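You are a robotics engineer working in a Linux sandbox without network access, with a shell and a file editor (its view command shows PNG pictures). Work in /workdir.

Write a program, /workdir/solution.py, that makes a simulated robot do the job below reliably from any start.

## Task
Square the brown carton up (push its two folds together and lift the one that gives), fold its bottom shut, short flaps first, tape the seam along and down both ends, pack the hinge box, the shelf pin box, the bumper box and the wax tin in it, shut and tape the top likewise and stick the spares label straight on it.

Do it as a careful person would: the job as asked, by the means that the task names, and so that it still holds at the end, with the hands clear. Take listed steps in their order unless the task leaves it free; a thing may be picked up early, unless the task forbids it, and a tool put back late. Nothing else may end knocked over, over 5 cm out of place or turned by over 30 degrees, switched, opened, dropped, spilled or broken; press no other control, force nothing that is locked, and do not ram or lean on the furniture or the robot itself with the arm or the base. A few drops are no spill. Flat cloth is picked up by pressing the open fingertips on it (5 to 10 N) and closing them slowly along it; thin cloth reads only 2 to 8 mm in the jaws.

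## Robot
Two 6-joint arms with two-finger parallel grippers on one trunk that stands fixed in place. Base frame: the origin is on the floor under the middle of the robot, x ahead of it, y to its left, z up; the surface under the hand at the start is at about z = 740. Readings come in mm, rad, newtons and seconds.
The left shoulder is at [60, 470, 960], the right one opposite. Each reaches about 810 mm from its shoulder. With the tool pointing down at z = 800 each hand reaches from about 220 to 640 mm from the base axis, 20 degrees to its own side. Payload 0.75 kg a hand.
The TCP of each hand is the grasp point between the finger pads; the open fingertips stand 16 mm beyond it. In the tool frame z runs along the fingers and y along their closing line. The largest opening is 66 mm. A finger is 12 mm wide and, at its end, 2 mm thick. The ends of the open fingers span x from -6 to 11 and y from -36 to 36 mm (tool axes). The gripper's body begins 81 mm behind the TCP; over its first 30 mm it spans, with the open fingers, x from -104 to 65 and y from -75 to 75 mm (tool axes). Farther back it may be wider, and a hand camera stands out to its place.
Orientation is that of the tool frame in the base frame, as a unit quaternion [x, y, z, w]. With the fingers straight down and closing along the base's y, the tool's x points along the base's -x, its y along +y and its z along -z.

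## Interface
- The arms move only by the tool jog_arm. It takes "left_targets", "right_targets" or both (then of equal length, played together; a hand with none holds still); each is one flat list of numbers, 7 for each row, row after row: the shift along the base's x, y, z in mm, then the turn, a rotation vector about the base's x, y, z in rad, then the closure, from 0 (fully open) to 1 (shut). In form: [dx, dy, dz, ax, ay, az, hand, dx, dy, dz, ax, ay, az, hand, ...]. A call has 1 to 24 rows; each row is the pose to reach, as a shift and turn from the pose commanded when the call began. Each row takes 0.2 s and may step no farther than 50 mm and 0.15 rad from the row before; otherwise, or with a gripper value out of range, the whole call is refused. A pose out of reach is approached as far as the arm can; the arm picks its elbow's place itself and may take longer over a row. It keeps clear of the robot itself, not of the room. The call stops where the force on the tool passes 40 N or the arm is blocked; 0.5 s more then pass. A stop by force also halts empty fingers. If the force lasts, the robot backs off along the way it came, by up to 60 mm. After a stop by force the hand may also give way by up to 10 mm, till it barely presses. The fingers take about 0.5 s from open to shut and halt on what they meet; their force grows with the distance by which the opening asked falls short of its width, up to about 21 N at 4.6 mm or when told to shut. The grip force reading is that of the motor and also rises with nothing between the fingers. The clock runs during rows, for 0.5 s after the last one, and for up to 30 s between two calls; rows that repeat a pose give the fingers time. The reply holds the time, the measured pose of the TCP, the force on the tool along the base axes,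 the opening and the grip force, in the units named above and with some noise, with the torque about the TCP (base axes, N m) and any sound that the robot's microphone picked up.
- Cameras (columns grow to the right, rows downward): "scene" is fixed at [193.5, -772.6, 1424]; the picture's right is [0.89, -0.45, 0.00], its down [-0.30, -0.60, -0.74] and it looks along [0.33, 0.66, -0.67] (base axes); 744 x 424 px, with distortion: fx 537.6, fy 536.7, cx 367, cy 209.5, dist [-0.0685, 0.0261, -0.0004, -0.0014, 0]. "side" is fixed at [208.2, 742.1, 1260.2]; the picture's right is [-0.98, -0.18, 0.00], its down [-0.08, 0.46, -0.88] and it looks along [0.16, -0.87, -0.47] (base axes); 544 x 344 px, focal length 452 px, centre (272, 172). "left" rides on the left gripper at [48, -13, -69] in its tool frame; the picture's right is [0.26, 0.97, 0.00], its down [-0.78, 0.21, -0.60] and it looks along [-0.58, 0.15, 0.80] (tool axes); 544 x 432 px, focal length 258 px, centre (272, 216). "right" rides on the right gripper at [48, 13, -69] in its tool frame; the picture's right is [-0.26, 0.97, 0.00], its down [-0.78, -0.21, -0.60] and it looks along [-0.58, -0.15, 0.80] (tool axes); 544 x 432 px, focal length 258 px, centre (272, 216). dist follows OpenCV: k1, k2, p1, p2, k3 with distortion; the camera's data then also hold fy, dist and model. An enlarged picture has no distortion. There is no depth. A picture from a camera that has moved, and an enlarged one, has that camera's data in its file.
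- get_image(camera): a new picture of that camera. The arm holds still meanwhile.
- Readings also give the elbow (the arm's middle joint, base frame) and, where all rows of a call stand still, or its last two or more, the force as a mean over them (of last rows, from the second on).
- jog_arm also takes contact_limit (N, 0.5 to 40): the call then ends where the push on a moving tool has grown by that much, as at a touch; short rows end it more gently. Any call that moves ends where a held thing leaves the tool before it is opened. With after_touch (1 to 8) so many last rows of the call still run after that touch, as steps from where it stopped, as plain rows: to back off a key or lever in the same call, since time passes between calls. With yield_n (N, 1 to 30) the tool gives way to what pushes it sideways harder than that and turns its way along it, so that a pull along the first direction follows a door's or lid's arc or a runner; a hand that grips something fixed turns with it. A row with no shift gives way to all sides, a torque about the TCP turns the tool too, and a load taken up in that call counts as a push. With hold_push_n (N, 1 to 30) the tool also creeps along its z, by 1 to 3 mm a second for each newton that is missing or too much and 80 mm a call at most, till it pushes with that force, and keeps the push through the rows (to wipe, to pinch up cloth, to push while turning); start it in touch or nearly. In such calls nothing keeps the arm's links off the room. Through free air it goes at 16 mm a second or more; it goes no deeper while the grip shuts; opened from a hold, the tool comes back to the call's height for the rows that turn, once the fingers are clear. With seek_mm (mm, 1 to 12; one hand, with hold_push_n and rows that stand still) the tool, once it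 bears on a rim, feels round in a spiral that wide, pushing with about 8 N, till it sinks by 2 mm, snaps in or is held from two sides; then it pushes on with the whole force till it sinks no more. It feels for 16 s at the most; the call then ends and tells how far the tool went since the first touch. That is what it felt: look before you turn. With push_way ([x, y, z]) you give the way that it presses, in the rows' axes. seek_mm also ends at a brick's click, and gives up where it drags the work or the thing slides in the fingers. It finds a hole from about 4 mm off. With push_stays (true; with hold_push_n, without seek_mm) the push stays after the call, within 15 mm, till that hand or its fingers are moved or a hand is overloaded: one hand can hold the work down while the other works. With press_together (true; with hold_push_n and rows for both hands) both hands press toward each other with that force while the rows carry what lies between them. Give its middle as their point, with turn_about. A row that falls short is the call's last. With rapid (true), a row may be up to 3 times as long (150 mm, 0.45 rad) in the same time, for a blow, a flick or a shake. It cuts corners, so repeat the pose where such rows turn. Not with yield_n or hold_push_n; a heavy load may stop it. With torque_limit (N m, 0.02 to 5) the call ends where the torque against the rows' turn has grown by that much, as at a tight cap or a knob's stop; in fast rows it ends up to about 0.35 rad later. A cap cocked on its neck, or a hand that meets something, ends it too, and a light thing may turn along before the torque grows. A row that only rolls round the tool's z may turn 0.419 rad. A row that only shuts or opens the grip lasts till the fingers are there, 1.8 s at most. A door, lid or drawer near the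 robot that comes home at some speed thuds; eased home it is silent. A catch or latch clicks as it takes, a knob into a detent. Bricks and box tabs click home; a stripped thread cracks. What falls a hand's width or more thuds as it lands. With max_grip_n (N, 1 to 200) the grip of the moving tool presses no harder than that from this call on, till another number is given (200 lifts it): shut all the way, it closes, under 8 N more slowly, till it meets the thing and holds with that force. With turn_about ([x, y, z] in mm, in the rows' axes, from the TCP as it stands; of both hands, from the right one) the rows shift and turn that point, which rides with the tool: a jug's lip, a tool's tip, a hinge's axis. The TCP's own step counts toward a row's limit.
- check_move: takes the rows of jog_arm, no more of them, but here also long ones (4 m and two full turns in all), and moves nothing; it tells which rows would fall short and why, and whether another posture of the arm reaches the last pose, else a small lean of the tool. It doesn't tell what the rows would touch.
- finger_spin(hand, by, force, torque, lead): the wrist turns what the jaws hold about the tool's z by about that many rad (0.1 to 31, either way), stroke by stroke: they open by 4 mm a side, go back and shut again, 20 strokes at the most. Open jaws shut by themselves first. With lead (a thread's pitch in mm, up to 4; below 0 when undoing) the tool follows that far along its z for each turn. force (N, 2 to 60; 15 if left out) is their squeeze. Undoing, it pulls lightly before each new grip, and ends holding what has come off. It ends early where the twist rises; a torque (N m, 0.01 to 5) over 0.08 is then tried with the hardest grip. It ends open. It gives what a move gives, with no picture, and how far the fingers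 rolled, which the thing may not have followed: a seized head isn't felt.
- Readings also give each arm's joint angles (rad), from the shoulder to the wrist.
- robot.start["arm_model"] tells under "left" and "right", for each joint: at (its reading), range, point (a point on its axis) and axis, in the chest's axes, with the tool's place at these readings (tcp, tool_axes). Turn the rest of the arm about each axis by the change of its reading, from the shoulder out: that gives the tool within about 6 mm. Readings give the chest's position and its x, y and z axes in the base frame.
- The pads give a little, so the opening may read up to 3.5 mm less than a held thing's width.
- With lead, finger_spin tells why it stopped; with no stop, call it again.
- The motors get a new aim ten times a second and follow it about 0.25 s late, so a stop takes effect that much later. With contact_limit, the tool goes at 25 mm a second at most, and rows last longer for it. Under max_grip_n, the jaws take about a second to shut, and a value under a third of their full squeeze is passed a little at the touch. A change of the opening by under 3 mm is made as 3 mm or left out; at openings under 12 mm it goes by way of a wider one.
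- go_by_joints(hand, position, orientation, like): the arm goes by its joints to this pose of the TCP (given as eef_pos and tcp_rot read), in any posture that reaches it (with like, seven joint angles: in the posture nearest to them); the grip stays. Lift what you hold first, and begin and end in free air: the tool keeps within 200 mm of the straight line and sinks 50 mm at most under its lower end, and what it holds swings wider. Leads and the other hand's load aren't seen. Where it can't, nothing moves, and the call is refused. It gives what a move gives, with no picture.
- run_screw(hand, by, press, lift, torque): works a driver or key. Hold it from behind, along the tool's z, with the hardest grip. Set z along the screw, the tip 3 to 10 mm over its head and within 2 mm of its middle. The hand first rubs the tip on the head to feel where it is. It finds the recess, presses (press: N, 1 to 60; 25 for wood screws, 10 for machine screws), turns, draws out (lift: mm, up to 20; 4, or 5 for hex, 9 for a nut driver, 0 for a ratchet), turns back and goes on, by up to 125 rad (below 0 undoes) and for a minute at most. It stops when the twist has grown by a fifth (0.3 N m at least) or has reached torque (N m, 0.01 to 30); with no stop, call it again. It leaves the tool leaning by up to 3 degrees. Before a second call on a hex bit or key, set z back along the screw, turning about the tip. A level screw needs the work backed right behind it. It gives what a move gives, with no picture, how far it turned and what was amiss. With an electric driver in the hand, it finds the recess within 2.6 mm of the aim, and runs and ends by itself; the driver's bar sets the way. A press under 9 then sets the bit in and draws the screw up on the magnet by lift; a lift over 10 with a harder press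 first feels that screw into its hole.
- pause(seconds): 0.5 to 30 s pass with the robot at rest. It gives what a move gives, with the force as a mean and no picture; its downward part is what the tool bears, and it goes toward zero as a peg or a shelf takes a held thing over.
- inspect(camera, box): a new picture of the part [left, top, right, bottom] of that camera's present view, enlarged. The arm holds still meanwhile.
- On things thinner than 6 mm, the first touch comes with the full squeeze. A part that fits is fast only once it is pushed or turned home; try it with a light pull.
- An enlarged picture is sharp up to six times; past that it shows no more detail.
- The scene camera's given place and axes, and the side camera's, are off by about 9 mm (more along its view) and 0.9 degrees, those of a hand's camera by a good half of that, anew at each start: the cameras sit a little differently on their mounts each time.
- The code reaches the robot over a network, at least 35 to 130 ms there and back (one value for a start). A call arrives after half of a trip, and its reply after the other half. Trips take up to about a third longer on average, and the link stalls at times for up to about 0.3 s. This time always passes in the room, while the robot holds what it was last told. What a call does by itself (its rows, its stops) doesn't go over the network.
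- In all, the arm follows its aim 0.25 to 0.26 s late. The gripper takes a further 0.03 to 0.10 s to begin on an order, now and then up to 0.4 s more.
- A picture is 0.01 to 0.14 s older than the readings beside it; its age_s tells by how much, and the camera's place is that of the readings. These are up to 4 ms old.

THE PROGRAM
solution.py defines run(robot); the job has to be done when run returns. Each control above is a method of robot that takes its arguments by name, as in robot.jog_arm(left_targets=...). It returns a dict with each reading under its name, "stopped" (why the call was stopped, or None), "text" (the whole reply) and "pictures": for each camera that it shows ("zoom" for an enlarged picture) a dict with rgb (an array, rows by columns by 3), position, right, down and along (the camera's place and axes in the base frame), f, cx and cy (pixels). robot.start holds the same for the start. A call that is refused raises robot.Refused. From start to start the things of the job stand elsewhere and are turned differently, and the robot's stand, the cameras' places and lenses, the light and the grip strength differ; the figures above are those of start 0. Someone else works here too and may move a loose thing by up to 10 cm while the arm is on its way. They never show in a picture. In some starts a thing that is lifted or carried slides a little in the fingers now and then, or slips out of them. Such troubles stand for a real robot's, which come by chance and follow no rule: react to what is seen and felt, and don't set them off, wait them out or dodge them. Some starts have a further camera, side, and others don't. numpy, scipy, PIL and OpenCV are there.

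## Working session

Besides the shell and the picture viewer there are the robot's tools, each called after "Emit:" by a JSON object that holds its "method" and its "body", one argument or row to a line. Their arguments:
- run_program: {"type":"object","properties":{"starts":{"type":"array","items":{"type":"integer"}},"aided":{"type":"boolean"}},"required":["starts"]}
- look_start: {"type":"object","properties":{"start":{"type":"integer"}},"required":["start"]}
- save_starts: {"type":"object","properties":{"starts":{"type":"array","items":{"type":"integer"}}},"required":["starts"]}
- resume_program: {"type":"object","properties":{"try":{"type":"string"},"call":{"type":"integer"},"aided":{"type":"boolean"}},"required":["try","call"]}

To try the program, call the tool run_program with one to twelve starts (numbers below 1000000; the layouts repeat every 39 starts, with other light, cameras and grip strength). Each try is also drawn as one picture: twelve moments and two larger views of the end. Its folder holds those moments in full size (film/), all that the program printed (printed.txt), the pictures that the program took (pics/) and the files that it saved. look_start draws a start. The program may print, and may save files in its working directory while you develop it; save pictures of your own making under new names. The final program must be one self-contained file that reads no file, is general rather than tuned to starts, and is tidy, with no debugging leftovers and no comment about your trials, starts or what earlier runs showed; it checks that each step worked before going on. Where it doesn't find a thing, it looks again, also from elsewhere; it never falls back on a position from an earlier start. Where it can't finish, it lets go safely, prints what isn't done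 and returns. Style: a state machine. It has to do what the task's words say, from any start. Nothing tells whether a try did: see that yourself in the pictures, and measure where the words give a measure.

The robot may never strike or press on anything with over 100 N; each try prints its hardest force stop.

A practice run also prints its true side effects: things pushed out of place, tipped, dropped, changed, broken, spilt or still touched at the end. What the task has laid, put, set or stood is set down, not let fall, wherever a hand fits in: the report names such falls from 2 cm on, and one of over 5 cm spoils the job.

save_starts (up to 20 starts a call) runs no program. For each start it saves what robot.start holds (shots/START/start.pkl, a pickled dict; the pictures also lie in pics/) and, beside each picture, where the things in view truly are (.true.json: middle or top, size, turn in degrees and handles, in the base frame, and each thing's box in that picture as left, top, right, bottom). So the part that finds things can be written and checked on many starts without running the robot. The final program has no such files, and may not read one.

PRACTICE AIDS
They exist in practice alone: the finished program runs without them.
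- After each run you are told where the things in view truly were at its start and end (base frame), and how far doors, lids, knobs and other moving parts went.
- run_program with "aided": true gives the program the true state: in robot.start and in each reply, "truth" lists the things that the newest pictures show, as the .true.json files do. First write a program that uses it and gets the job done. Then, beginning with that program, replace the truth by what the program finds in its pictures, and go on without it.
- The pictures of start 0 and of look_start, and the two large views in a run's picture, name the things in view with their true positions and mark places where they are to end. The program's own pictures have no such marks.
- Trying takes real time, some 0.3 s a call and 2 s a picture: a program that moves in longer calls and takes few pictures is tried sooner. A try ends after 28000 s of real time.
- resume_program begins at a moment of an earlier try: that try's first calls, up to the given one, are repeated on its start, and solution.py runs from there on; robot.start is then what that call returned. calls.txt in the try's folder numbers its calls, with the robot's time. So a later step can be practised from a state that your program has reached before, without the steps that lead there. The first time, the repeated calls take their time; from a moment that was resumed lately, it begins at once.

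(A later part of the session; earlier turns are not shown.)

```bash
cd /workdir; cat src/c_world.py src/d_worker.py
```

```text
# --------------------------------------------------------------------- world

class Box(namedtuple("Box", "centre axes half")):
    SIGNS = corners((-1, 1), (-1, 1), (-1, 1))

    @classmethod
    def spanning(cls, *spans):
        low, high = np.array(spans, float).T
        return cls((low + high) / 2, np.eye(3), (high - low) / 2)

    def moved(self, p, R):
        return Box(p + R @ self.centre, R @ self.axes, self.half)

    def points(self, pitch=None):
        """The corners, or points all over the faces."""
        signs = self.SIGNS
        if pitch:
            signs = corners(*[np.linspace(-1, 1, 2 + int(2 * h / pitch)) for h in self.half])
            signs = signs[np.abs(signs).max(1) == 1]
        return self.centre + (signs * self.half) @ self.axes.T


def distances(points, boxes):
    """How far each point is from the nearest box, up to 80 mm; below zero inside one."""
    nearest = np.full(points.shape[:-1], 80.0)
    cloud = points.reshape(-1, 3)
    low, high = cloud.min(0) - 80, cloud.max(0) + 80
    for box in boxes:
        extent = np.abs(box.axes) @ box.half
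        if (box.centre + extent < low).any() or (box.centre - extent > high).any():
            continue
        out = np.abs((points - box.centre) @ box.axes) - box.half
        nearest = np.minimum(nearest, np.linalg.norm(np.maximum(out, 0), axis=-1) + np.minimum(out.max(-1), 0))
    return nearest


TRUNK = Box.spanning((-200, 184), (-560, 560), (0, 833))
TOP = Box.spanning((100, 1000), (-1200, 600), (0, TABLE))
HAND_BODY = np.vstack([Box.spanning(*spans).points(22) for spans in (
    ((-35, 35), (-75, 75), (-97, -72)), ((38, 64), (-34, 34), (-94, -68)),
    ((-115, -40), (-21, 21), (-132, -88)), ((-38, 38), (-38, 38), (-180, -97)))])


def finger_points(opening):
    """Points on the fingers, in the tool frame."""
    return np.array([(x, side * (opening / 2 + y), z) for side in (1, -1) for z in np.linspace(16, -60, 7)
                     for x in (-3 - 0.36 * (16 - z), 10 + 0.16 * (16 - z)) for y in (0, 3 + 0.36 * (16 - z))])


class Table:
    """The outline of the table top."""

    def __init__(self, views):
        grid = level_grid(np.arange(188, 900, 4.0), np.arange(-900, 620, 4.0), TABLE)
        votes = sum(view.from_above(np.maximum(view.evidence(("table",)), 0), grid) for view in views)
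        mask = cv2.morphologyEx((votes > 0.9).astype(np.uint8), cv2.MORPH_OPEN, np.ones((5, 5)))
        _, labels, stats, _ = cv2.connectedComponentsWithStats(mask)
        cells = grid[(mask > 0) & (stats[labels, cv2.CC_STAT_AREA] > 400)]
        if len(cells) < 3000:
            raise Failure("the table was not found")
        self.outline = cv2.convexHull(cells[:, :2].astype(np.float32))[:, 0].astype(float)
        self.top = np.insert(self.outline, 2, TABLE, axis=1)
        self.front = np.arange(188, 400.0)[np.argmax(self.inside(corners(np.arange(188, 400), (-150,))) > 0)]

    def inside(self, points):
        """How far points lie inside the outline."""
        sides = np.roll(self.outline, -1, 0) - self.outline
        normals = sides[:, ::-1] * (-1, 1) / np.linalg.norm(sides, axis=1, keepdims=True)
        return (points[..., :2] @ normals.T - (self.outline * normals).sum(1)).min(-1)


class Thing:
    """A rigid thing that stands on the table: what shows of it in which colours, and the room it takes."""

    def __init__(self, name, solids, colours, bulk, yaws, area):
        self.name, self.solids, self.colours, self.bulk, self.yaws = name, solids, colours, bulk, yaws
        self.area = np.array(area, float).T
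        self.place, self.foot = None, TABLE

    def pose(self, place=None):
        """Where it is, or how it would stand on the table at a place."""
        x, y, yaw = self.place if place is None else place
        return vec(x, y, self.foot if place is None else TABLE), rz(yaw)

    def boxes(self, place=None):
        return [box.moved(*self.pose(place)) for box in self.bulk]

    def shape(self, x, y, yaw):
        return placed(self.solids, x, y, yaw, self.foot)

    def refit(self, views, starts=None):
        """Take the place over that these views show near the known one, if they show the thing well."""
        place, quality = fit(views, self.shape, self.colours, starts or [self.place], (5, 5, 6 * (len(self.yaws) > 1)))
        if quality > 0.35:
            self.place = place
        return quality > 0.35

    def search(self, views, table, near=None):
        """Find the thing anywhere in its part of the table, or so near to where it was."""
        low, high = (self.place[:2] - near, self.place[:2] + near) if near else self.area

        def region(points):
            return (table.inside(points) > 0) & ((points >= low) & (points <= high)).all(-1)

        self.foot = TABLE
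        return self.refit(views, likely_places(views, self.solids, self.colours, self.yaws, region))


class Good(Thing):
    """One of the things to pack; its long side is its x."""

    def __init__(self, name, colour, length, width, height, is_round=False):
        self.size, self.is_round = vec(length, width, height), is_round
        box = Box(EZ * height / 2, np.eye(3), self.size / 2 - vec(2, 2, 0) * is_round)
        solid = drum(0, 0, width / 2, (0, height)) if is_round else box.points()
        super().__init__(name, [solid], ((colour,), ("white",)), [box], [0] if is_round else range(0, 180, 15),
                         ((180, 720), (-330, 600)))


class Feeder(Thing):
    """The block from which the label stands out toward the robot."""

    def __init__(self):
        super().__init__("label feeder", [corners((-59, 59), (-60, 60), (0, 73))], (("dark",), ("white",)),
                         [Box.spanning((-59, 59), (-60, 60), (0, 75)), Box.spanning((-92, -55), (-46, 46), (66, 84))],
                         range(-45, 46, 15), ((440, 760), (-160, 320)))

    def refit(self, views, starts=None):
        found = super().refit(views, starts)
        if found:
            self.place[2] = wrap(self.place[2] - 4, 90) + 4  # its outline is square
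        return found


class Label(Thing):
    """The label. Its x points away from the end by which it is taken."""

    HEIGHT = 75.0  # on the feeder

    def __init__(self):
        super().__init__("label", [corners((-57, 57), (-38, 38), (self.HEIGHT,))], (("white",), ("dark",)), [],
                         range(-45, 46, 15), ((400, 760), (-160, 320)))
        self.hold = None  # the pose of the holding hand in its frame
        self.spot, self.stuck = None, False

    def refit_hold(self, views, hand):
        """Take over how the label sits in the jaws of a hand with this pose; False if it is not there."""
        def pinch(x, y, yaw):
            return vec(x - 44, y, 0) + rz(yaw) @ vec(44, 0, 0), rz(yaw)

        def shape(x, y, yaw, droop):
            p, R = held(held(hand, inverse(self.hold)), pinch(x, y, yaw))
            bends = np.radians(droop * vec(0, 0.5, 0.85, 1))
            spine = np.cumsum([vec(-57, 0, 0), *(vec(13, 34, 34, 33) * [np.cos(bends), 0 * bends, -np.sin(bends)]).T], axis=0)
            return [p + (spine[i:i + 2, None] + np.outer((-38, 38), EY)).reshape(-1, 3) @ R.T for i in range(4)]

        values, quality = fit(views, shape, self.colours, corners((0,), (0,), (0,), (0, 15, 30)), (4, 4, 4, 6))
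        if quality > 0.45:
            self.hold = held(inverse(pinch(*values[:3])), self.hold)
        return quality > 0.45


class Flat(Thing):
    """The carton before it is squared up; its two folds lie at the ends of its y."""

    def __init__(self):
        wedge = np.vstack([corners((-135, 135), (204,), (0, 7)), corners((-135, 135), (35, -204), (3, 13.5))])
        super().__init__("flat carton", [wedge], (("card",), ("dark",)), [Box.spanning((-137, 137), (-206, 206), (0, 14))],
                         range(-54, 55, 6), ((260, 660), (-520, 60)))


class Gun(Thing):
    """The tape gun. It lies on its side, with its x from the handle to the roller."""

    HANDLE = corners((-149, -23.5), (-28.5, -7.5), (14, 44))
    ROLL = (37.5, 9)
    RED = {False: [HANDLE, drum(*ROLL, 36.5, (54,))],  # upturned, its plate hides most of the hub
           True: [np.minimum(HANDLE, (-36, 0, 42)), np.minimum(drum(41, -50, 37, (57,)), (99, -65, 99))]}
    ROLLER, NOSE = vec(141.5, -50.5, 29), vec(153.5, -50.5, 0)
    HOLD, HANGING = vec(-58, -18, 17, 49), vec(-139, -18, 21, 90)  # for taping, and for turning it over
    PIVOT = vec(7, 0, 11)  # the point of the tool frame about which it swings in the jaws

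    def __init__(self):
        bulk = [Box.spanning((-153, -20), (-30, -7), (0, 46)), Box.spanning((-30, 154), (-63, -10), (0, 58)),
                *(Box(vec(*self.ROLL, 29), rz(a), vec(54, 22, 29)) for a in range(0, 180, 45))]
        super().__init__("tape gun", self.RED[False], (("red",), ()), bulk, range(0, 360, 10), ((220, 720), (-800, -250)))
        self.home, self.astray = None, False  # astray: the robot has left it elsewhere than at its home
        self.hold = None  # while it is held: where the jaws are on it, and how far it has swung down in them
        self.upturned = False

    def overturn(self, upturned):
        self.upturned, self.solids = upturned, self.RED[upturned]

    def search(self, views, table, near=None):
        """After a fall it may lie either way up and either way round its handle: what accounts for the most red counts."""
        if not self.astray:
            return super().search(views, table, near)
        known, found = self.place, [(0, self.place, self.upturned)]
        for upturned in (False, True):
            self.place = known
            self.overturn(upturned)
            if super().search(views, table, near):
                for start in (self.place, self.place + rz(self.place[2]) @ vec(-180, -36, 180)):
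                    self.refit(views, [start])
                    red = sum(view.total(self.shape(*self.place), view.evidence(*self.colours)) for view in views)
                    found.append((red, self.place, upturned))
        red, self.place, upturned = max(found, key=lambda item: item[0])
        self.overturn(upturned)
        return red > 0

    def hand(self, hold=None):
        """The pose of the holding hand in the gun's frame."""
        *point, swing = self.hold if hold is None else hold
        return vec(*point), ry(-swing) @ rz(180) @ DOWN

    def refit_hold(self, view):
        """Take over how the gun sits in the jaws from the holding hand's view, if that shows it well.

        The swing shows only faintly, so it is drawn toward the one that the gun was given."""
        handle, both = view.evidence(("red",), ("dark",)), view.evidence(("red", "tape"), ("dark", "card"))
        roll = drum(*self.ROLL, 54, (5, 53))

        def shape(hold):
            p, R = held(view.arm.pose(view.q), inverse(self.hand(hold)))
            return [p + points @ R.T for points in (self.HANDLE, roll)]

        def score(hold):
            return view.total(shape(hold)[:1], handle) + view.total(shape(hold), both) - 100 * abs(hold[3] - self.HOLD[3])

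        starts = [vec(*self.hold[:3], swing) for swing in (self.HOLD[3], self.hold[3], 20, 40, 60)]
        hold = climb(score, max(starts, key=score), (4, 1, 4, 4))[0]
        if view.total(shape(hold)[:1], handle) > 0.6 * view.total(shape(hold)[:1], np.abs(handle)) + 500:
            self.hold = hold


class Carton:
    """The carton as four walls and eight flaps.

    Its frame lies in the middle of the walls, y along the long ones and z toward the end that is worked on.
    The walls stand at x = +-87 and y = +-122, and the shut flaps lie at z = +-50.5; the board is 3.5 mm thick.
    Lying, that end faces the robot. Flap angles run from 0, in line with the wall, to 90, shut."""

    FLAP, SHORT_HINGE = 85.0, 46.0
    COLOURS = (("card",), ("dark", "tape", "yellow", "green", "blue", "red"))
    PIECES = ([(-124, z) for z in (-41, -26, -11)] + [(y, 0) for y in range(-110, 111, 20)]
              + [(124, z) for z in (-11, -26, -41)])

    def __init__(self):
        self.place = None
        self.lying, self.floored = True, False  # floored: the other end is shut
        self.shear = 90.0  # the angle between the walls
        self.short, self.long = np.zeros(2), np.zeros(2)  # left and right; far and near
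        self.credit = np.zeros(len(self.PIECES))  # from 1 on, a piece counts as taped even if it does not look so

    @property
    def across(self):
        """Whether it stands with its seam pointing at the robot."""
        return self.place is not None and self.place[2] < -45

    def pose(self, place=None, shear=None):
        x, y, yaw = self.place if place is None else place
        if self.lying:
            return vec(x, y, TABLE + 2 + 87 * np.sin(np.radians(shear or self.shear))), rz(yaw) @ ry(-90)
        return vec(x, y, TABLE + (52.5 if self.floored else 136)), rz(yaw)

    def point(self, x, y, z):
        p, R = self.pose()
        return p + R @ vec(x, y, z)

    def boxes(self, place=None, shear=None, flaps=None):
        across = rz((shear or self.shear) - 90)[:, 0]
        upper = [*self.long, *self.short] if flaps is None else flaps
        walls = [(s * 87 * across, s * EY, 122, 50.5) for s in (1, -1)]
        walls += [(s * 122 * EY, -s * across, 87, self.SHORT_HINGE) for s in (1, -1)]
        boxes = []
        for (middle, along, reach, hinge), angle in zip(walls, np.radians(upper)):
            out = np.cross(along, EZ)
            boxes.append(Box(middle, np.column_stack([along, EZ, out]), vec(reach + 1, 50.5, 1.75)))
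            for end, bend in ((1, angle), (-1, np.pi / 2 * self.floored)):
                way = end * np.cos(bend) * EZ - np.sin(bend) * out
                boxes.append(Box(middle + end * hinge * EZ + way * self.FLAP / 2,
                                 np.column_stack([along, way, np.cross(along, way)]), vec(reach - 2, self.FLAP / 2, 1.75)))
        pose = self.pose(place, shear)
        return [box.moved(*pose) for box in boxes]

    def taped(self, views, end=1):
        """For each piece of the tape's way over an end, from the right wall over the seam to the left wall:
        whether it looks warmer than the card on both sides of it."""
        axes, marks = self.pose()[1], np.zeros(len(self.PIECES), bool)
        for view in views:
            warmth, shown = view.tones()[..., 0], (~view.hidden).astype(np.float32)
            for i, (y, z) in enumerate(self.PIECES):
                normal, along = (np.sign(y) * axes[:, 1], axes[:, 2]) if z else (end * axes[:, 2], axes[:, 1])
                patch = self.point(0, y, end * (52.5 + z)) + corners((-12, 12), (-3, 3)) @ [axes[:, 0], along]
                patches = [[patch + x * axes[:, 0]] for x in (0, -45, 45)]
                areas = [view.total(solids, shown) for solids in patches]
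                if unit(view.at - patch[0]) @ normal > 0.3 and min(areas[0], max(areas[1:])) > 8:
                    middle, *sides = (view.total(solids, warmth * shown) / area for solids, area in zip(patches, areas) if area > 8)
                    marks[i] |= middle - np.mean(sides) > 0.11 and middle - max(sides) > 0.05
        return marks

    def refit(self, views, table):
        """Take over the state near the known one that these views show best.

        Returns how well it accounts for all the card that they show, up to 1."""
        def shape(*values, short=None):
            values = np.clip(values, *limits)
            return [box.points() for box in self.boxes(values[:3], values[3], [*values[4:], *(self.short if short is None else short)])]

        def cover(solids):
            return sum(view.total(solids, image) for view, image in zip(views, images))

        images = [view.evidence(*self.COLOURS) * view.paint([table.top]) for view in views]
        squaring = self.lying and not self.floored
        limits = ((0, -999, self.place[2] - 40, 2 if squaring else 70, -75, -75), (999, 999, self.place[2] + 40, 112, 90, 90))
        starts = [(*(self.place + shift), shear, *self.long) for shift in corners(*[(0, -40, 40, -80, 80)] * 2, (0,))
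                  for shear in (self.shear, *[15, 50, 85] * squaring)] + [(*self.place, self.shear, *self.long * 0.6)]
        steps = (8, 8, 4, 4 * (not self.floored), *[8 * (not self.lying)] * 2)
        values = np.clip(fit(views, shape, self.COLOURS, starts, steps, 5, table.top, vec(0, 0, 0, 5, 10, 10))[0], *limits)
        self.place, self.shear, self.long = values[:3], values[3], values[4:]
        if not self.lying:
            self.place[2] = wrap(self.place[2] + 45, 180) - 45
        if self.long[0] < 70:  # while it is open, the near flap shows only its edge or reaches out beyond the table
            self.long[1] = self.long[0]
        for i in np.flatnonzero(self.short > 60) if self.long[0] < 30 else ():  # do the flaps that were bent in stay there?
            options = [np.where(np.arange(2) == i, angle, self.short) for angle in (0, 30, 60)]
            gains = [cover(shape(*values, short=short)) - cover(shape(*values)) for short in options]
            if max(gains) > 400:
                self.short = options[np.argmax(gains)]
        around = [drum(*self.place[:2], 230, (TABLE, TABLE + 200))]
        return cover(shape(*values)) / max(sum(view.total(around, np.maximum(image, 0)) for view, image in zip(views, images)), 2000)


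def level(arms, points, things):
    """Turn and shift both calibrations so that points seen on the tops of things get their known heights."""
    middle, rows, misses = vec(420, -100, TABLE), [], []
    for thing in things:
        p, R = thing.pose()
        local, solid = (points - p) @ R, thing.solids[0]
        top = np.interp(local[:, 1], (35, 204), (13.5, 7)) if isinstance(thing, Flat) else solid[:, 2].max()
        miss = top - local[:, 2]
        on = (np.abs(local[:, :2]) < solid[:, :2].max(0) - 6).all(1) & (np.abs(miss) < 8)
        for side in (local[:, 1] > 0, local[:, 1] <= 0):
            if (on & side).sum() >= 10:
                x, y = points[on & side, :2].mean(0) - middle[:2]
                rows.append((1, y, -x))
                misses.append(np.median(miss[on & side]))
    priors = np.diag([1 / 4, 1 / 0.006, 1 / 0.006])
    lift, *tilt = np.linalg.lstsq(np.vstack([*rows, priors]), [*misses, 0, 0, 0], rcond=None)[0]
    for arm in arms:
        arm.errors[6:9] += lift * EZ + np.cross([*tilt, 0], arm.shoulder - middle)
        arm.errors[9:11] += tilt


# ------------------------------------------------------- moving among things

class Worker(Rig):
    """The robot with what it knows of the things around it."""

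    PARK = vec(0, -0.1, 1.5, 0, 1.75, 0)

    def __init__(self, robot):
        super().__init__(robot)
        self.things = []

    def obstacles(self, *without):
        return [TRUNK, *(box for thing in self.things if thing.place is not None and thing not in without
                         for box in thing.boxes())]

    def other_arm(self, hand):
        arm = self.arms[LEFT if hand == RIGHT else RIGHT]
        return [Box.spanning((-115, 65), (-75, 75), (-240, -60)).moved(*arm.pose()),
                Box.spanning((-25, 20), (-50, 50), (-60, 16)).moved(*arm.pose())]

    def clearance(self, hand, Q, boxes, grip=None):
        """For each posture: how far the hand, its load and the forearm stay from boxes, and the hand's body from the table."""
        arm = self.arms[hand]
        local = np.vstack([arm.carried, finger_points(66 * (1 - (arm.grip if grip is None else grip))), HAND_BODY])
        hands, forearms = [], []
        for q in Q:
            p, R = arm.pose(q)
            hands.append(p + local @ R.T)
            forearms.append(np.linspace(*arm.chain(q + arm.errors[:6])[2][2:4], 7))
        hands = np.array(hands)
        return np.min([distances(hands, boxes).min(1), distances(np.array(forearms), boxes).min(1) - 45,
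                       hands[:, -len(HAND_BODY):, 2].min(1) - TABLE], axis=0)

    def rate(self, hand, way, boxes=(), grip=None, start=None):
        """The best joint track along a way, and a mark: 1 is comfortable, 0 is the limit of what can be done."""
        arm, poses = self.arms[hand], dense(way)
        best = -9.0, None
        for q in arm.solutions(*poses[0]) if start is None else [start]:
            Q = arm.track(poses, q)
            mark = min(arm.margin(Q) / 0.15, 1)
            if mark > 0 and boxes:
                mark = min(mark, self.clearance(hand, Q, boxes, grip).min() / 10)
            mark -= 0.01 * np.abs(q - arm.q).sum()
            if mark > best[0]:
                best = mark, Q
        return best

    def choose(self, options, ways_of, boxes=(), grip=None, least=-0.1):
        """The first option that is comfortable for all hands that it gives a way, else the best; and the postures to begin in."""
        best = least, None, None
        for option in options:
            mark, postures = 1, {}
            for h, way in ways_of(option).items():
                own, Q = self.rate(h, way, boxes, grip)
                mark = min(mark, own)
                if mark <= best[0]:
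                    break
                postures[h] = Q[0]
            else:
                best = mark, option, postures
            if mark > 0.85:
                break
        if best[2] is None:
            raise Failure("the hands find no way to do this step")
        return best[1:]

    def raised(self, hand, q, height):
        """A posture above this one, drawn toward the shoulder as far as the reach demands."""
        arm = self.arms[hand]
        p, R = arm.pose(q)
        for back in (0, 40, 80, 120):
            Q = arm.track(dense([(p, R), (p + height * EZ + back * unit((arm.shoulder - p) * (1, 1, 0)), R)]), q)
            if arm.margin(Q) > 0:
                return Q[-1]
        return q

    def route(self, hand, goal):
        """Postures that lead to a goal clear of everything."""
        arm, boxes = self.arms[hand], [TOP, *self.obstacles(), *self.other_arm(hand)]
        wanted = min(22, self.clearance(hand, [arm.q, goal], boxes).min() - 2)
        best = -np.inf, None
        for up, down, via in ((0, 0, 0), (0, 80, 0), (80, 0, 0), (80, 80, 0), (0, 160, 0), (160, 0, 0), (160, 160, 0),
                              (0, 0, 1), (100, 100, 1), (240, 240, 0), (200, 200, 1)):
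            route = [*[self.raised(hand, arm.q, up)] * (up > 0), *[self.PARK] * via,
                     *[self.raised(hand, goal, down)] * (down > 0), goal]
            room = self.clearance(hand, arm.between([arm.q, *route]), boxes).min()
            if room >= wanted:
                return route
            best = max(best, (room, route), key=lambda item: item[0])
        if best[0] < min(0, wanted - 5):
            raise Failure(f"the {hand} arm finds no free way")
        return best[1]

    def travel(self, goals, grip=None):
        """Bring the arms into postures through free air."""
        for h in goals:
            if grip is not None:
                self.arms[h].grip = grip
        if goals:
            self.sweep({h: self.route(h, q) for h, q in goals.items()})

    def view(self, hand):
        return View(self.arms[hand], self.robot.get_image(camera=hand)["pictures"][hand], self.opening(hand))

    def look(self, target, distance, sights):
        """Pictures of a target; each hand takes the first of its sights (azimuth, tilt) that it can."""
        goals = {}
        for h, options in sights.items():
            options = itertools.product(options, (distance, 0.85 * distance, 1.15 * distance), (0, 180, 90, -90))
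            goals |= self.choose(options, lambda o: {h: [eye(target, o[1], *o[0], o[2])]},
                                 [TOP, *self.obstacles(), *self.other_arm(h)], 0)[1]
        self.travel(goals, 0)
        return [self.view(h) for h in sights]

    def park(self, *hands):
        self.travel({h: self.PARK for h in hands if np.abs(self.arms[h].q - self.PARK).max() > 0.1})

    def withdraw(self, hand):
        """Take a hand straight up, if it is down among the things."""
        arm = self.arms[hand]
        height = TABLE + 260 - arm.pose()[0][2]
        if height > 0:
            self.lift_off({hand: []})
            self.move({hand: [arm.pose(self.raised(hand, arm.q, min(height, 130)))]}, 20)

    def heard(self, sound):
        return sum(line.count(sound) for line in self.reply["text"].splitlines() if line.startswith("heard"))

    def wait(self, seconds):
        self.read(self.robot.pause(seconds=seconds))
```

```bash
cd /workdir; cat src/e_prepare.py src/z_job.py
```

```text
# ------------------------------------------------------------ getting ready

class Preparing(Worker):
    """The states that find the things and make room for the carton."""

    SURVEY = {  # postures that show the table from many sides
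        LEFT: ((0.75, 0.19, 1.22, 0.4, 1.49, 0.61), (-0.1, 0.23, 2.28, 1.41, 1.31, -0.13),
               (0.34, 0.32, 1.9, 1.64, 0.67, 1.56), (1.36, -0.31, 2.4, -0.98, 0.89, 0.16),
               (1.35, 0.79, 0.96, -0.97, 0.92, 2.54), (1, 0.91, 0.7, -0.27, 0.77, 1.64),
               (1.32, 0.79, 0.99, -0.76, 1.37, 0.74), (0.8, 0.68, 0.88, -0.1, 1.52, -0.93),
               (1.6, 0.86, 0.84, -1.1, 1.68, -2.26), (0.53, 0.13, 1.25, 0.3, 1.77, 0.52)),
        RIGHT: ((0.34, -0.04, 1.48, 0.4, 1.7, 0.28), (-0.42, 0.42, 1.91, 1.5, 1.22, 1.64),
                (0.16, -0.16, 2.52, 1.86, 0.82, 0.3), (0.66, -0.15, 2.5, 1.8, 0.48, -0.72),
                (0.64, 0.06, 2.13, 0.64, 0.36, -1.66), (1.14, 0.82, 0.76, -0.55, 1.58, 0.76),
                (1.31, 0.86, 0.92, -1.05, 1.89, -0.25), (1.28, 0.84, 0.9, -1.21, 1.63, -2.04),
                (1.03, 0.83, 0.79, -0.67, 1.3, -2.56), (-0.06, -0.06, 1.47, 0.05, 1.88, -0.06))}

    def __init__(self, robot):
        super().__init__(robot)
        self.flat, self.carton, self.feeder, self.label, self.gun = Flat(), Carton(), Feeder(), Label(), Gun()
        self.goods = [Good("hinge box", "blue", 100, 52, 40), Good("wax tin", "yellow", 54, 54, 34, True),
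                      Good("shelf pin box", "red", 70, 45, 30), Good("bumper box", "green", 75, 48, 25)]
        self.things = [self.flat, self.carton, self.feeder, self.gun, *self.goods]
        self.views, self.points, self.table = [], None, None
        self.failures, self.progress, self.reached = Counter(), None, set()
        self.tape = np.zeros(len(Carton.PIECES), bool)
        self.former = None  # the carton as it was before it was turned
        self.packed, self.sealed = [], False
        self.carrying = None  # the hand, the good, the hold, and where the good was taken
        self.lost = None  # a thing that is not where it should be
        self.bench = self.station = None  # where the carton is squared up, and where it stands to be shut

    def calibrate(self):
        """Look at the table from many postures, and work the errors of the arms out."""
        self.park(*HANDS)
        change = len(self.views) * vec(0.003, -0.002, 0, 0, 0, 0.003)
        for h in HANDS:
            for q in self.SURVEY[h]:
                self.sweep({h: [vec(*q) + change]})
                self.views.append(self.view(h))
            self.sweep({h: [self.PARK]})
        self.points = calibrate(self.views)
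        for h, arm in self.arms.items():
            arm.table_tone = table_tone([view for view in self.views if view.arm is arm])
        return self.survey

    def survey(self):
        self.table = Table(self.views)
        overviews = [self.views[i] for i in (0, 9, -10, -1)]
        things = [self.flat, self.feeder, self.gun, *self.goods]
        for thing in things:
            if not (thing.search(overviews, self.table) or thing.search(self.views, self.table)):
                self.find(thing)
        level(self.arms.values(), self.points, [self.flat, self.feeder, *self.goods])
        for view in self.views:
            view.settle()
        self.table = Table(self.views)
        for thing in things:
            thing.refit(overviews)
        self.views = []
        return self.lay_out

    def find(self, thing):
        """Look for a thing about where it was last, and then all over the table, from one place after another."""
        if thing.place is not None:
            target = thing.pose()[0]
            for h, tilts in itertools.product(HANDS if target[1] > -100 else HANDS[::-1], ((15, 25, 35), (40, 50))):
                azimuth = heading(self.arms[h].shoulder - target)
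                self.make_way(h)
                with suppress(Failure):
                    views = self.look(target, 340, {h: [(azimuth + a, tilt) for tilt in tilts for a in (0, 35, -35)]})
                    if thing.search(views, self.table, near=280):
                        return
        for i in (0, 9, 5, 6):
            views = []
            for h in HANDS:
                self.make_way(h)
                with suppress(Failure):
                    self.travel({h: vec(*self.SURVEY[h][i])}, 0)
                    views.append(self.view(h))
            if views and any(thing.search(part, self.table) for part in (views, views[:1], views[1:])):
                return
        raise Failure(f"the {thing.name} is not to be found")

    def confirm(self, thing, view, within=20):
        """Bring a thing's place up to date from a close view; False if it has moved."""
        before = thing.place
        if not (thing.refit([view]) or thing.search([view], self.table, near=130)):
            self.lost = thing
            raise Failure(f"the {thing.name} is not where it was")
        if thing in self.goods and self.flat.place is not None:
            on_flat = distances(thing.boxes()[0].points(20), self.flat.boxes()).min() < -2
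            thing.foot = TABLE + 11 * on_flat
            thing.refit([view])
        return np.linalg.norm((thing.place - before)[:2]) < within and abs(wrap(thing.place[2] - before[2], 180)) < within

    def reach(self, hand, thing, way):
        """Lower the open hand round a thing, after a last look that it is still there. way() gives the poses."""
        self.place({hand: way()[1]}, 1.5)
        high = way()[0]
        if not self.confirm(thing, self.view(hand), 9):
            self.move({hand: [high]})
            raise Failure(f"the {thing.name} has been moved")
        _, above, grasp = way()[:3]
        self.place({hand: above}, 1.5, 1)
        self.move({hand: [blend(above, grasp, 0.3)]}, 15)
        self.move({hand: [grasp]}, 15, contact_limit=14)
        if apart(self.pose(hand), grasp)[0] > 9:
            raise Failure(f"the fingers do not get round the {thing.name}")
        if apart(self.pose(hand), grasp)[0] > 2.5:
            self.move({hand: [grasp]})

    # Moving the goods

    def holds(self, good):
        """Poses of the hand in a good's frame, the upright ones first."""
        for pitch, roll in ((0, 0), (17, 0), (-17, 0), (30, 0), (-27, 0), (43, 0), (17, 12), (17, -12), (35, 12), (35, -12)):
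            for yaw in range(0, 360, 30 if good.is_round else 180):
                R = rz(yaw) @ rx(roll) @ lean(-EX, pitch)
                lowest = (finger_points(good.size[1]) @ R.T)[:, 2].min()
                yield max(good.size[2] - 12, 5 - lowest) * EZ, R

    def approach(self, good, hold, place=None):
        grasp = held(good.pose(place), hold)
        return [shifted(grasp, 130 * unit(EZ - grasp[1][:, 2])), shifted(grasp, 44 * EZ), grasp]

    def take(self, hand, good, hold):
        """Grip a good that the hand hovers over."""
        arm = self.arms[hand]
        arm.grip = 0
        self.reach(hand, good, lambda: self.approach(good, hold))
        self.grip({hand: 1}, max_grip_n=16)
        if not self.has(hand, good):
            raise Failure(f"the {good.name} is not in the grip")
        arm.load, arm.carried = 1.2 * EZ, (good.bulk[0].points(25) - hold[0]) @ hold[1]
        self.carrying, good.place, good.foot = (hand, good, hold, good.place), None, TABLE

    def has(self, hand, good):
        return -5 < self.opening(hand) - good.size[1] < 5

    def carry(self, way, step, **options):
        """Move the hand that holds a good, and make sure that it still does."""
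        hand, good, *_ = self.carrying
        self.move({hand: way}, step, **options)
        if not self.has(hand, good):
            raise Failure(f"the {good.name} has slipped out of the grip")

    def let_go(self, place, way):
        """Open the hand on its good, which stands at a place, and draw it back along a way."""
        hand, good, *_ = self.carrying
        self.arms[hand].unload()
        self.carrying, good.place = None, vec(*place)
        self.move({hand: [self.arms[hand].aim]}, free=False)
        self.grip({hand: closure(good.size[1] + 10)}, max_grip_n=200)
        self.move({hand: way}, step=25)

    def carriage(self, good, hold, place, height):
        """The way from where a good is to a place on the table."""
        start, end = held(good.pose(), hold), held(good.pose(place), hold)
        return [start, shifted(start, height * EZ), shifted(end, height * EZ), end]

    def plan_transfer(self, hand, good, places):
        """A hold, a place and a carrying height that bring a good to the first of these places that works."""
        boxes = self.obstacles(good, self.flat)
        best = 0, None
        for hold in self.holds(good):
            mark, Q = self.rate(hand, self.approach(good, hold), boxes, 0)
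            if mark <= best[0]:
                continue
            for place in places:
                path = np.linspace(good.bulk[0].moved(*good.pose()).points(25), good.boxes(place)[0].points(25), 12)
                height = next(z for z in (12, 28, 52, 88) if z == 88 or distances(path + z * EZ, self.obstacles(good)).min() > 8)
                way = [*self.carriage(good, hold, place, height), *self.approach(good, hold, place)[1::-1]]
                both = min(mark, self.rate(hand, way, boxes, closure(good.size[1] + 12), Q[-1])[0])
                if both > best[0]:
                    best = both, (hold, place, height, Q[0])
                if both > min(0.8, mark - 0.1):
                    break
            if best[0] > 0.7:
                break
        return best[1]

    def transfer(self, hand, good, places):
        """Move a good to one of these places; False if this hand cannot."""
        for _ in range(3):
            plan = self.plan_transfer(hand, good, places)
            if not plan:
                return False
            hold, place, height, q = plan
            self.make_way(hand)
            self.travel({hand: q}, 0)
            if self.confirm(good, self.view(hand)):
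                break
        else:
            raise Failure(f"the {good.name} does not stay in its place")
        self.take(hand, good, hold)
        self.carry([shifted(self.arms[hand].aim, height * EZ), shifted(held(good.pose(place), hold), height * EZ)], 25)
        self.set_down(place)
        return True

    def set_down(self, place):
        hand, good, hold, _ = self.carrying
        *away, down = self.approach(good, hold, place)
        self.place({hand: shifted(down, 7 * EZ)}, 2.5, 1, step=15)
        self.carry([shifted(down, -EZ)], 4, free=False)
        self.let_go(place, away[::-1])
        self.confirm(good, self.view(hand))

    def put_back(self):
        """Take the good that is being carried back to where it was."""
        hand, good, hold, origin = self.carrying
        self.withdraw(hand)
        self.make_way(hand)
        self.travel(self.choose([0], lambda _: {hand: self.approach(good, hold, origin)})[1])
        self.carry(self.approach(good, hold, origin)[1:2], 25)
        self.set_down(origin)
        return self.assess

    def make_way(self, hand):
        """Get the other hand out of the way."""
        self.park(LEFT if hand == RIGHT else RIGHT)

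    def free_places(self, good, xs, ys, yaws, room=(), without=()):
        """Places on the table where a good fits with room for the fingers, the nearest first."""
        boxes, found = [*self.obstacles(good, *without), *room], []
        reach = good.bulk[0].points(25)
        for place in corners(xs, ys, yaws):
            p, R = good.pose(place)
            if (self.table.inside(p + 0.8 * reach @ R.T).min() > 0 and distances(p + reach @ R.T, boxes).min() > 10
                    and distances(p + corners((-15, 15), (-good.size[1] / 2, good.size[1] / 2), (20,)) @ R.T, boxes).min() > 24):
                found.append(place)
        return sorted(found, key=lambda place: np.linalg.norm((place - good.place)[:2])
                      + 0.3 * abs(wrap(place[2] - good.place[2], 360)))

    def make_room(self, good, places, keep_off):
        """Move a neighbour away that keeps the fingers from a good, or from the first of the places that it is to go to."""
        x, y = good.size[:2] / 2 + (12, 38)
        room = [Box.spanning((-x, x), (-y, y), (0, 100)).moved(*good.pose(place)) for place in (None, *places[:1])]
        for other in sorted(self.unpacked(), key=lambda other: np.linalg.norm((other.place - good.place)[:2])):
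            if other is not good and distances(other.boxes()[0].points(15), room).min() < 0:
                if self.transfer(LEFT, other, self.spare_places(other, room + keep_off)):
                    return True
        return False

    def nudge(self, good):
        """Slide a good under the fingertips to where the fingers get round it."""
        boxes, steps = self.obstacles(good), vec(-140, -110, -85, *range(-60, 61, 15), 85, 110)
        outline = good.boxes()[0].points(15)
        room = min(distances(outline, boxes).min() - 1, 5)

        def helps(place):
            move = (place - good.place) * (1, 1, 0)
            return (np.linalg.norm(move) > 19 and distances(np.linspace(outline, outline + move, 8), boxes).min() > room
                    and any(self.rate(LEFT, self.approach(good, hold, place), boxes, 0)[0] > 0.8 for hold in list(self.holds(good))[:4]))

        def way(option):
            place, tilt, hand, roll, aside = option
            centre, axes = good.pose()
            back, inner = rz(aside) @ unit((self.arms[hand].shoulder - centre) * (1, 1, 0)), good.size / 2 - 18
            spot = axes @ np.clip(0.7 * tilt * back @ axes, -inner, inner) * (1, 1, 0) + good.size[2] * EZ
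            touch, there = (tip_at(p + spot, lean(back, tilt) @ rz(roll), 3.5 + 6 * np.cos(np.radians(roll)) * (tilt > 0))
                            for p in (centre, good.pose(place)[0]))
            return {hand: [shifted(touch, -110 * touch[1][:, 2]), touch, there, shifted(there, 60 * EZ)]}

        places = filter(helps, self.free_places(good, good.place[0] + steps, good.place[1] + steps, [good.place[2]]))
        options = itertools.product(itertools.islice(places, 2), (0, 14, 22, 30, 36), HANDS, (0, 180), (0, 15, -15, 30, -30, 60, -60))
        option, postures = self.choose(options, way, boxes, 1)
        place, _, hand, *_ = option
        self.make_way(hand)
        self.travel(postures, 0)
        if self.confirm(good, self.view(hand), 9):
            _, touch, there, _ = way(option)[hand]
            self.grip({hand: 1})
            self.place({hand: shifted(touch, 8 * EZ)})
            self.slide(hand, touch, there, 6)
            self.withdraw(hand)
            self.grip({hand: 0})
            good.place = place
            self.confirm(good, self.view(hand))
        return self.assess

    def slide(self, hand, touch, there, force):
        """Press the fingertips on a thing, take it along over the table, and lift them off."""
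        self.move({hand: [touch]}, 8, {hand: [ZERO, -force * EZ]})
        self.move({hand: [there]}, 10, {hand: force * (unit(there[0] - touch[0]) / 2 - EZ)})
        self.lift_off({hand: [40 * EZ]})

    def spare_places(self, good, keep_off):
        yaws = [good.place[2]] if good.is_round else range(0, 360, 30)
        return self.free_places(good, np.arange(220, 560, 15), np.arange(35, 440, 15), yaws, keep_off)[:40]

    def unpacked(self):
        return [good for good in self.goods if good not in self.packed]

    def work_room(self):
        """The part of the table that the carton and the hands need."""
        fold = Box.spanning((-150, 150), (-206, 275), (0, 100))
        return [Box.spanning((0, self.station[0] + 175), (-500, 85), (TABLE, TABLE + 100)),
                *(fold.moved(*self.flat.pose(place)) for place in (self.flat.place, self.bench))]

    def clear(self):
        """Set the goods aside that are in the way."""
        room = self.work_room()
        crowding = [good for good in self.goods if distances(good.boxes()[0].points(15), room).min() < 0]
        if not crowding:
            return self.drag
        for good in sorted(crowding, key=lambda good: -good.place[1]):
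            if self.transfer(LEFT, good, self.spare_places(good, room)):
                return self.clear
        for good in crowding:
            if (self.make_room(good, [], room)
                    or self.transfer(RIGHT, good, self.free_places(good, np.arange(280, 400, 15), (0, 20, 40), range(0, 360, 30)))):
                return self.clear
        return self.nudge(max(crowding, key=lambda good: good.place[1]))


# --------------------------------------------------------------------- the job

class Job(Labelling):
    """The state machine. A state does one step and returns the next state; most return to `assess`."""

    MOST_STEPS, MOST_FAILURES = 200, 6

    def work(self):
        state = self.calibrate
        for _ in range(self.MOST_STEPS):
            state = self.step(state)
            if state is None:
                return
            if max(self.failures.values(), default=0) >= self.MOST_FAILURES:
                break
        self.give_up()

    def step(self, state):
        """Run a state. Whatever goes wrong in it, a refused call included, leads to `recover`."""
        try:
            return state()
        except Exception as failure:
            print(f"{state.__name__}: {failure}")
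            self.failures[state.__name__] += 1
            self.progress = None
            return self.recover

    def assess(self):
        """Go on with the step that the carton needs. If that is the one just done, it has not worked."""
        state = self.needed()
        progress = state.__name__, len(self.packed), self.carton.across
        if progress == self.progress:
            self.failures[state.__name__] += 1
        elif progress not in self.reached:
            self.failures.clear()
        self.progress = progress
        self.reached.add(progress)
        return state

    def needed(self):
        carton = self.carton
        if self.bench is None:
            return self.lay_out
        if self.flat.place is not None:
            return self.clear
        if self.label.stuck:
            return self.finish
        if self.gun.astray and self.failures["fetch_gun"] < 4:
            return self.fetch_gun
        views = self.see_carton()
        if self.sealed:
            return self.fetch_label
        if carton.lying:
            return self.stand if carton.floored or carton.shear > 84 - self.failures["square"] else self.square
        if carton.across:
            return self.spin
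        if (np.abs(carton.place - (*self.station, 0)) > (16, 16, 6)).any() and self.failures["shift"] < 2:
            return self.shift
        self.failures["shift"] = 0
        if carton.floored and self.unpacked():
            return self.flare if carton.long.max() > -30 else self.pack
        if carton.long.min() < 78:
            return self.fold_short if carton.short.min() < 85 else self.fold_long
        self.tape = carton.taped(views) | (carton.credit >= 1)
        if not self.tape[:9].all():
            return self.hold_seam
        if not self.tape.all():
            return self.spin
        self.sealed = carton.floored
        return self.fetch_label if self.sealed else self.roll

    def recover(self):
        """After a failure: put down what the hands still hold, take them out of the work, and go on from what is to be seen."""
        if self.views or self.table is None:
            return self.calibrate
        if self.label.hold is not None:
            self.withdraw(RIGHT)
            return self.stick_label
        if self.gun.hold is not None or self.carrying:
            hand, thing, hold = self.carrying[:3] if self.carrying else (RIGHT, self.gun, self.gun.hand())
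            self.grip({hand: 1}, max_grip_n=16 if self.carrying else 200)
            self.wait(1)
            if self.has(hand, thing) if self.carrying else self.has_gun():
                self.withdraw(hand)
                return self.put_back if self.carrying else self.return_gun
            p, R = held(self.pose(hand), inverse(hold))
            self.arms[hand].unload()
            self.gun.astray |= thing is self.gun
            self.lost, thing.place, self.gun.hold, self.carrying = thing, vec(*p[:2], heading(R[:, 0])), None, None
        for h, arm in self.arms.items():
            if arm.grip == 1 and self.opening(h) > 1.5:
                self.grip({h: closure(self.opening(h) + 25)}, max_grip_n=200)
            arm.unload()
            self.withdraw(h)
        for h in (*HANDS, LEFT):
            with suppress(Failure):
                self.park(h)
        return self.seek if self.lost else self.assess

    def seek(self):
        """Find the thing that has been moved or has slipped."""
        thing = self.lost
        self.find(thing)
        self.lost = None
        if thing in self.goods and self.carton.floored and (np.abs(thing.place - self.carton.place)[:2] < (85, 120)).all():
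            self.stow(thing)
        return self.assess

    def finish(self):
        """Make sure that the label lies on the carton, and take the hands away."""
        self.make_way(RIGHT)
        skew = self.label_skew()
        self.park(RIGHT)
        print(f"The carton is packed, taped and labelled; the label is {abs(skew):.0f} degrees off the seam.")

    def give_up(self):
        """Put down what can be put down, take the hands away, and say what is left."""
        def park():
            self.park(*HANDS)

        if (state := self.step(self.recover)) in (self.return_gun, self.put_back):
            self.step(state)
        self.step(park)
        carton = self.carton
        done = {"squaring the carton up": carton.place is not None and carton.shear > 79,
                "shutting and taping the bottom": carton.floored or self.tape.all(),
                **{f"packing the {good.name}": good in self.packed for good in self.goods},
                "shutting and taping the top": self.sealed,
                "sticking the label on": False}
        print("Not done:", ", ".join(step for step in done if not done[step]))


def run(robot):
    Job(robot).work()
```

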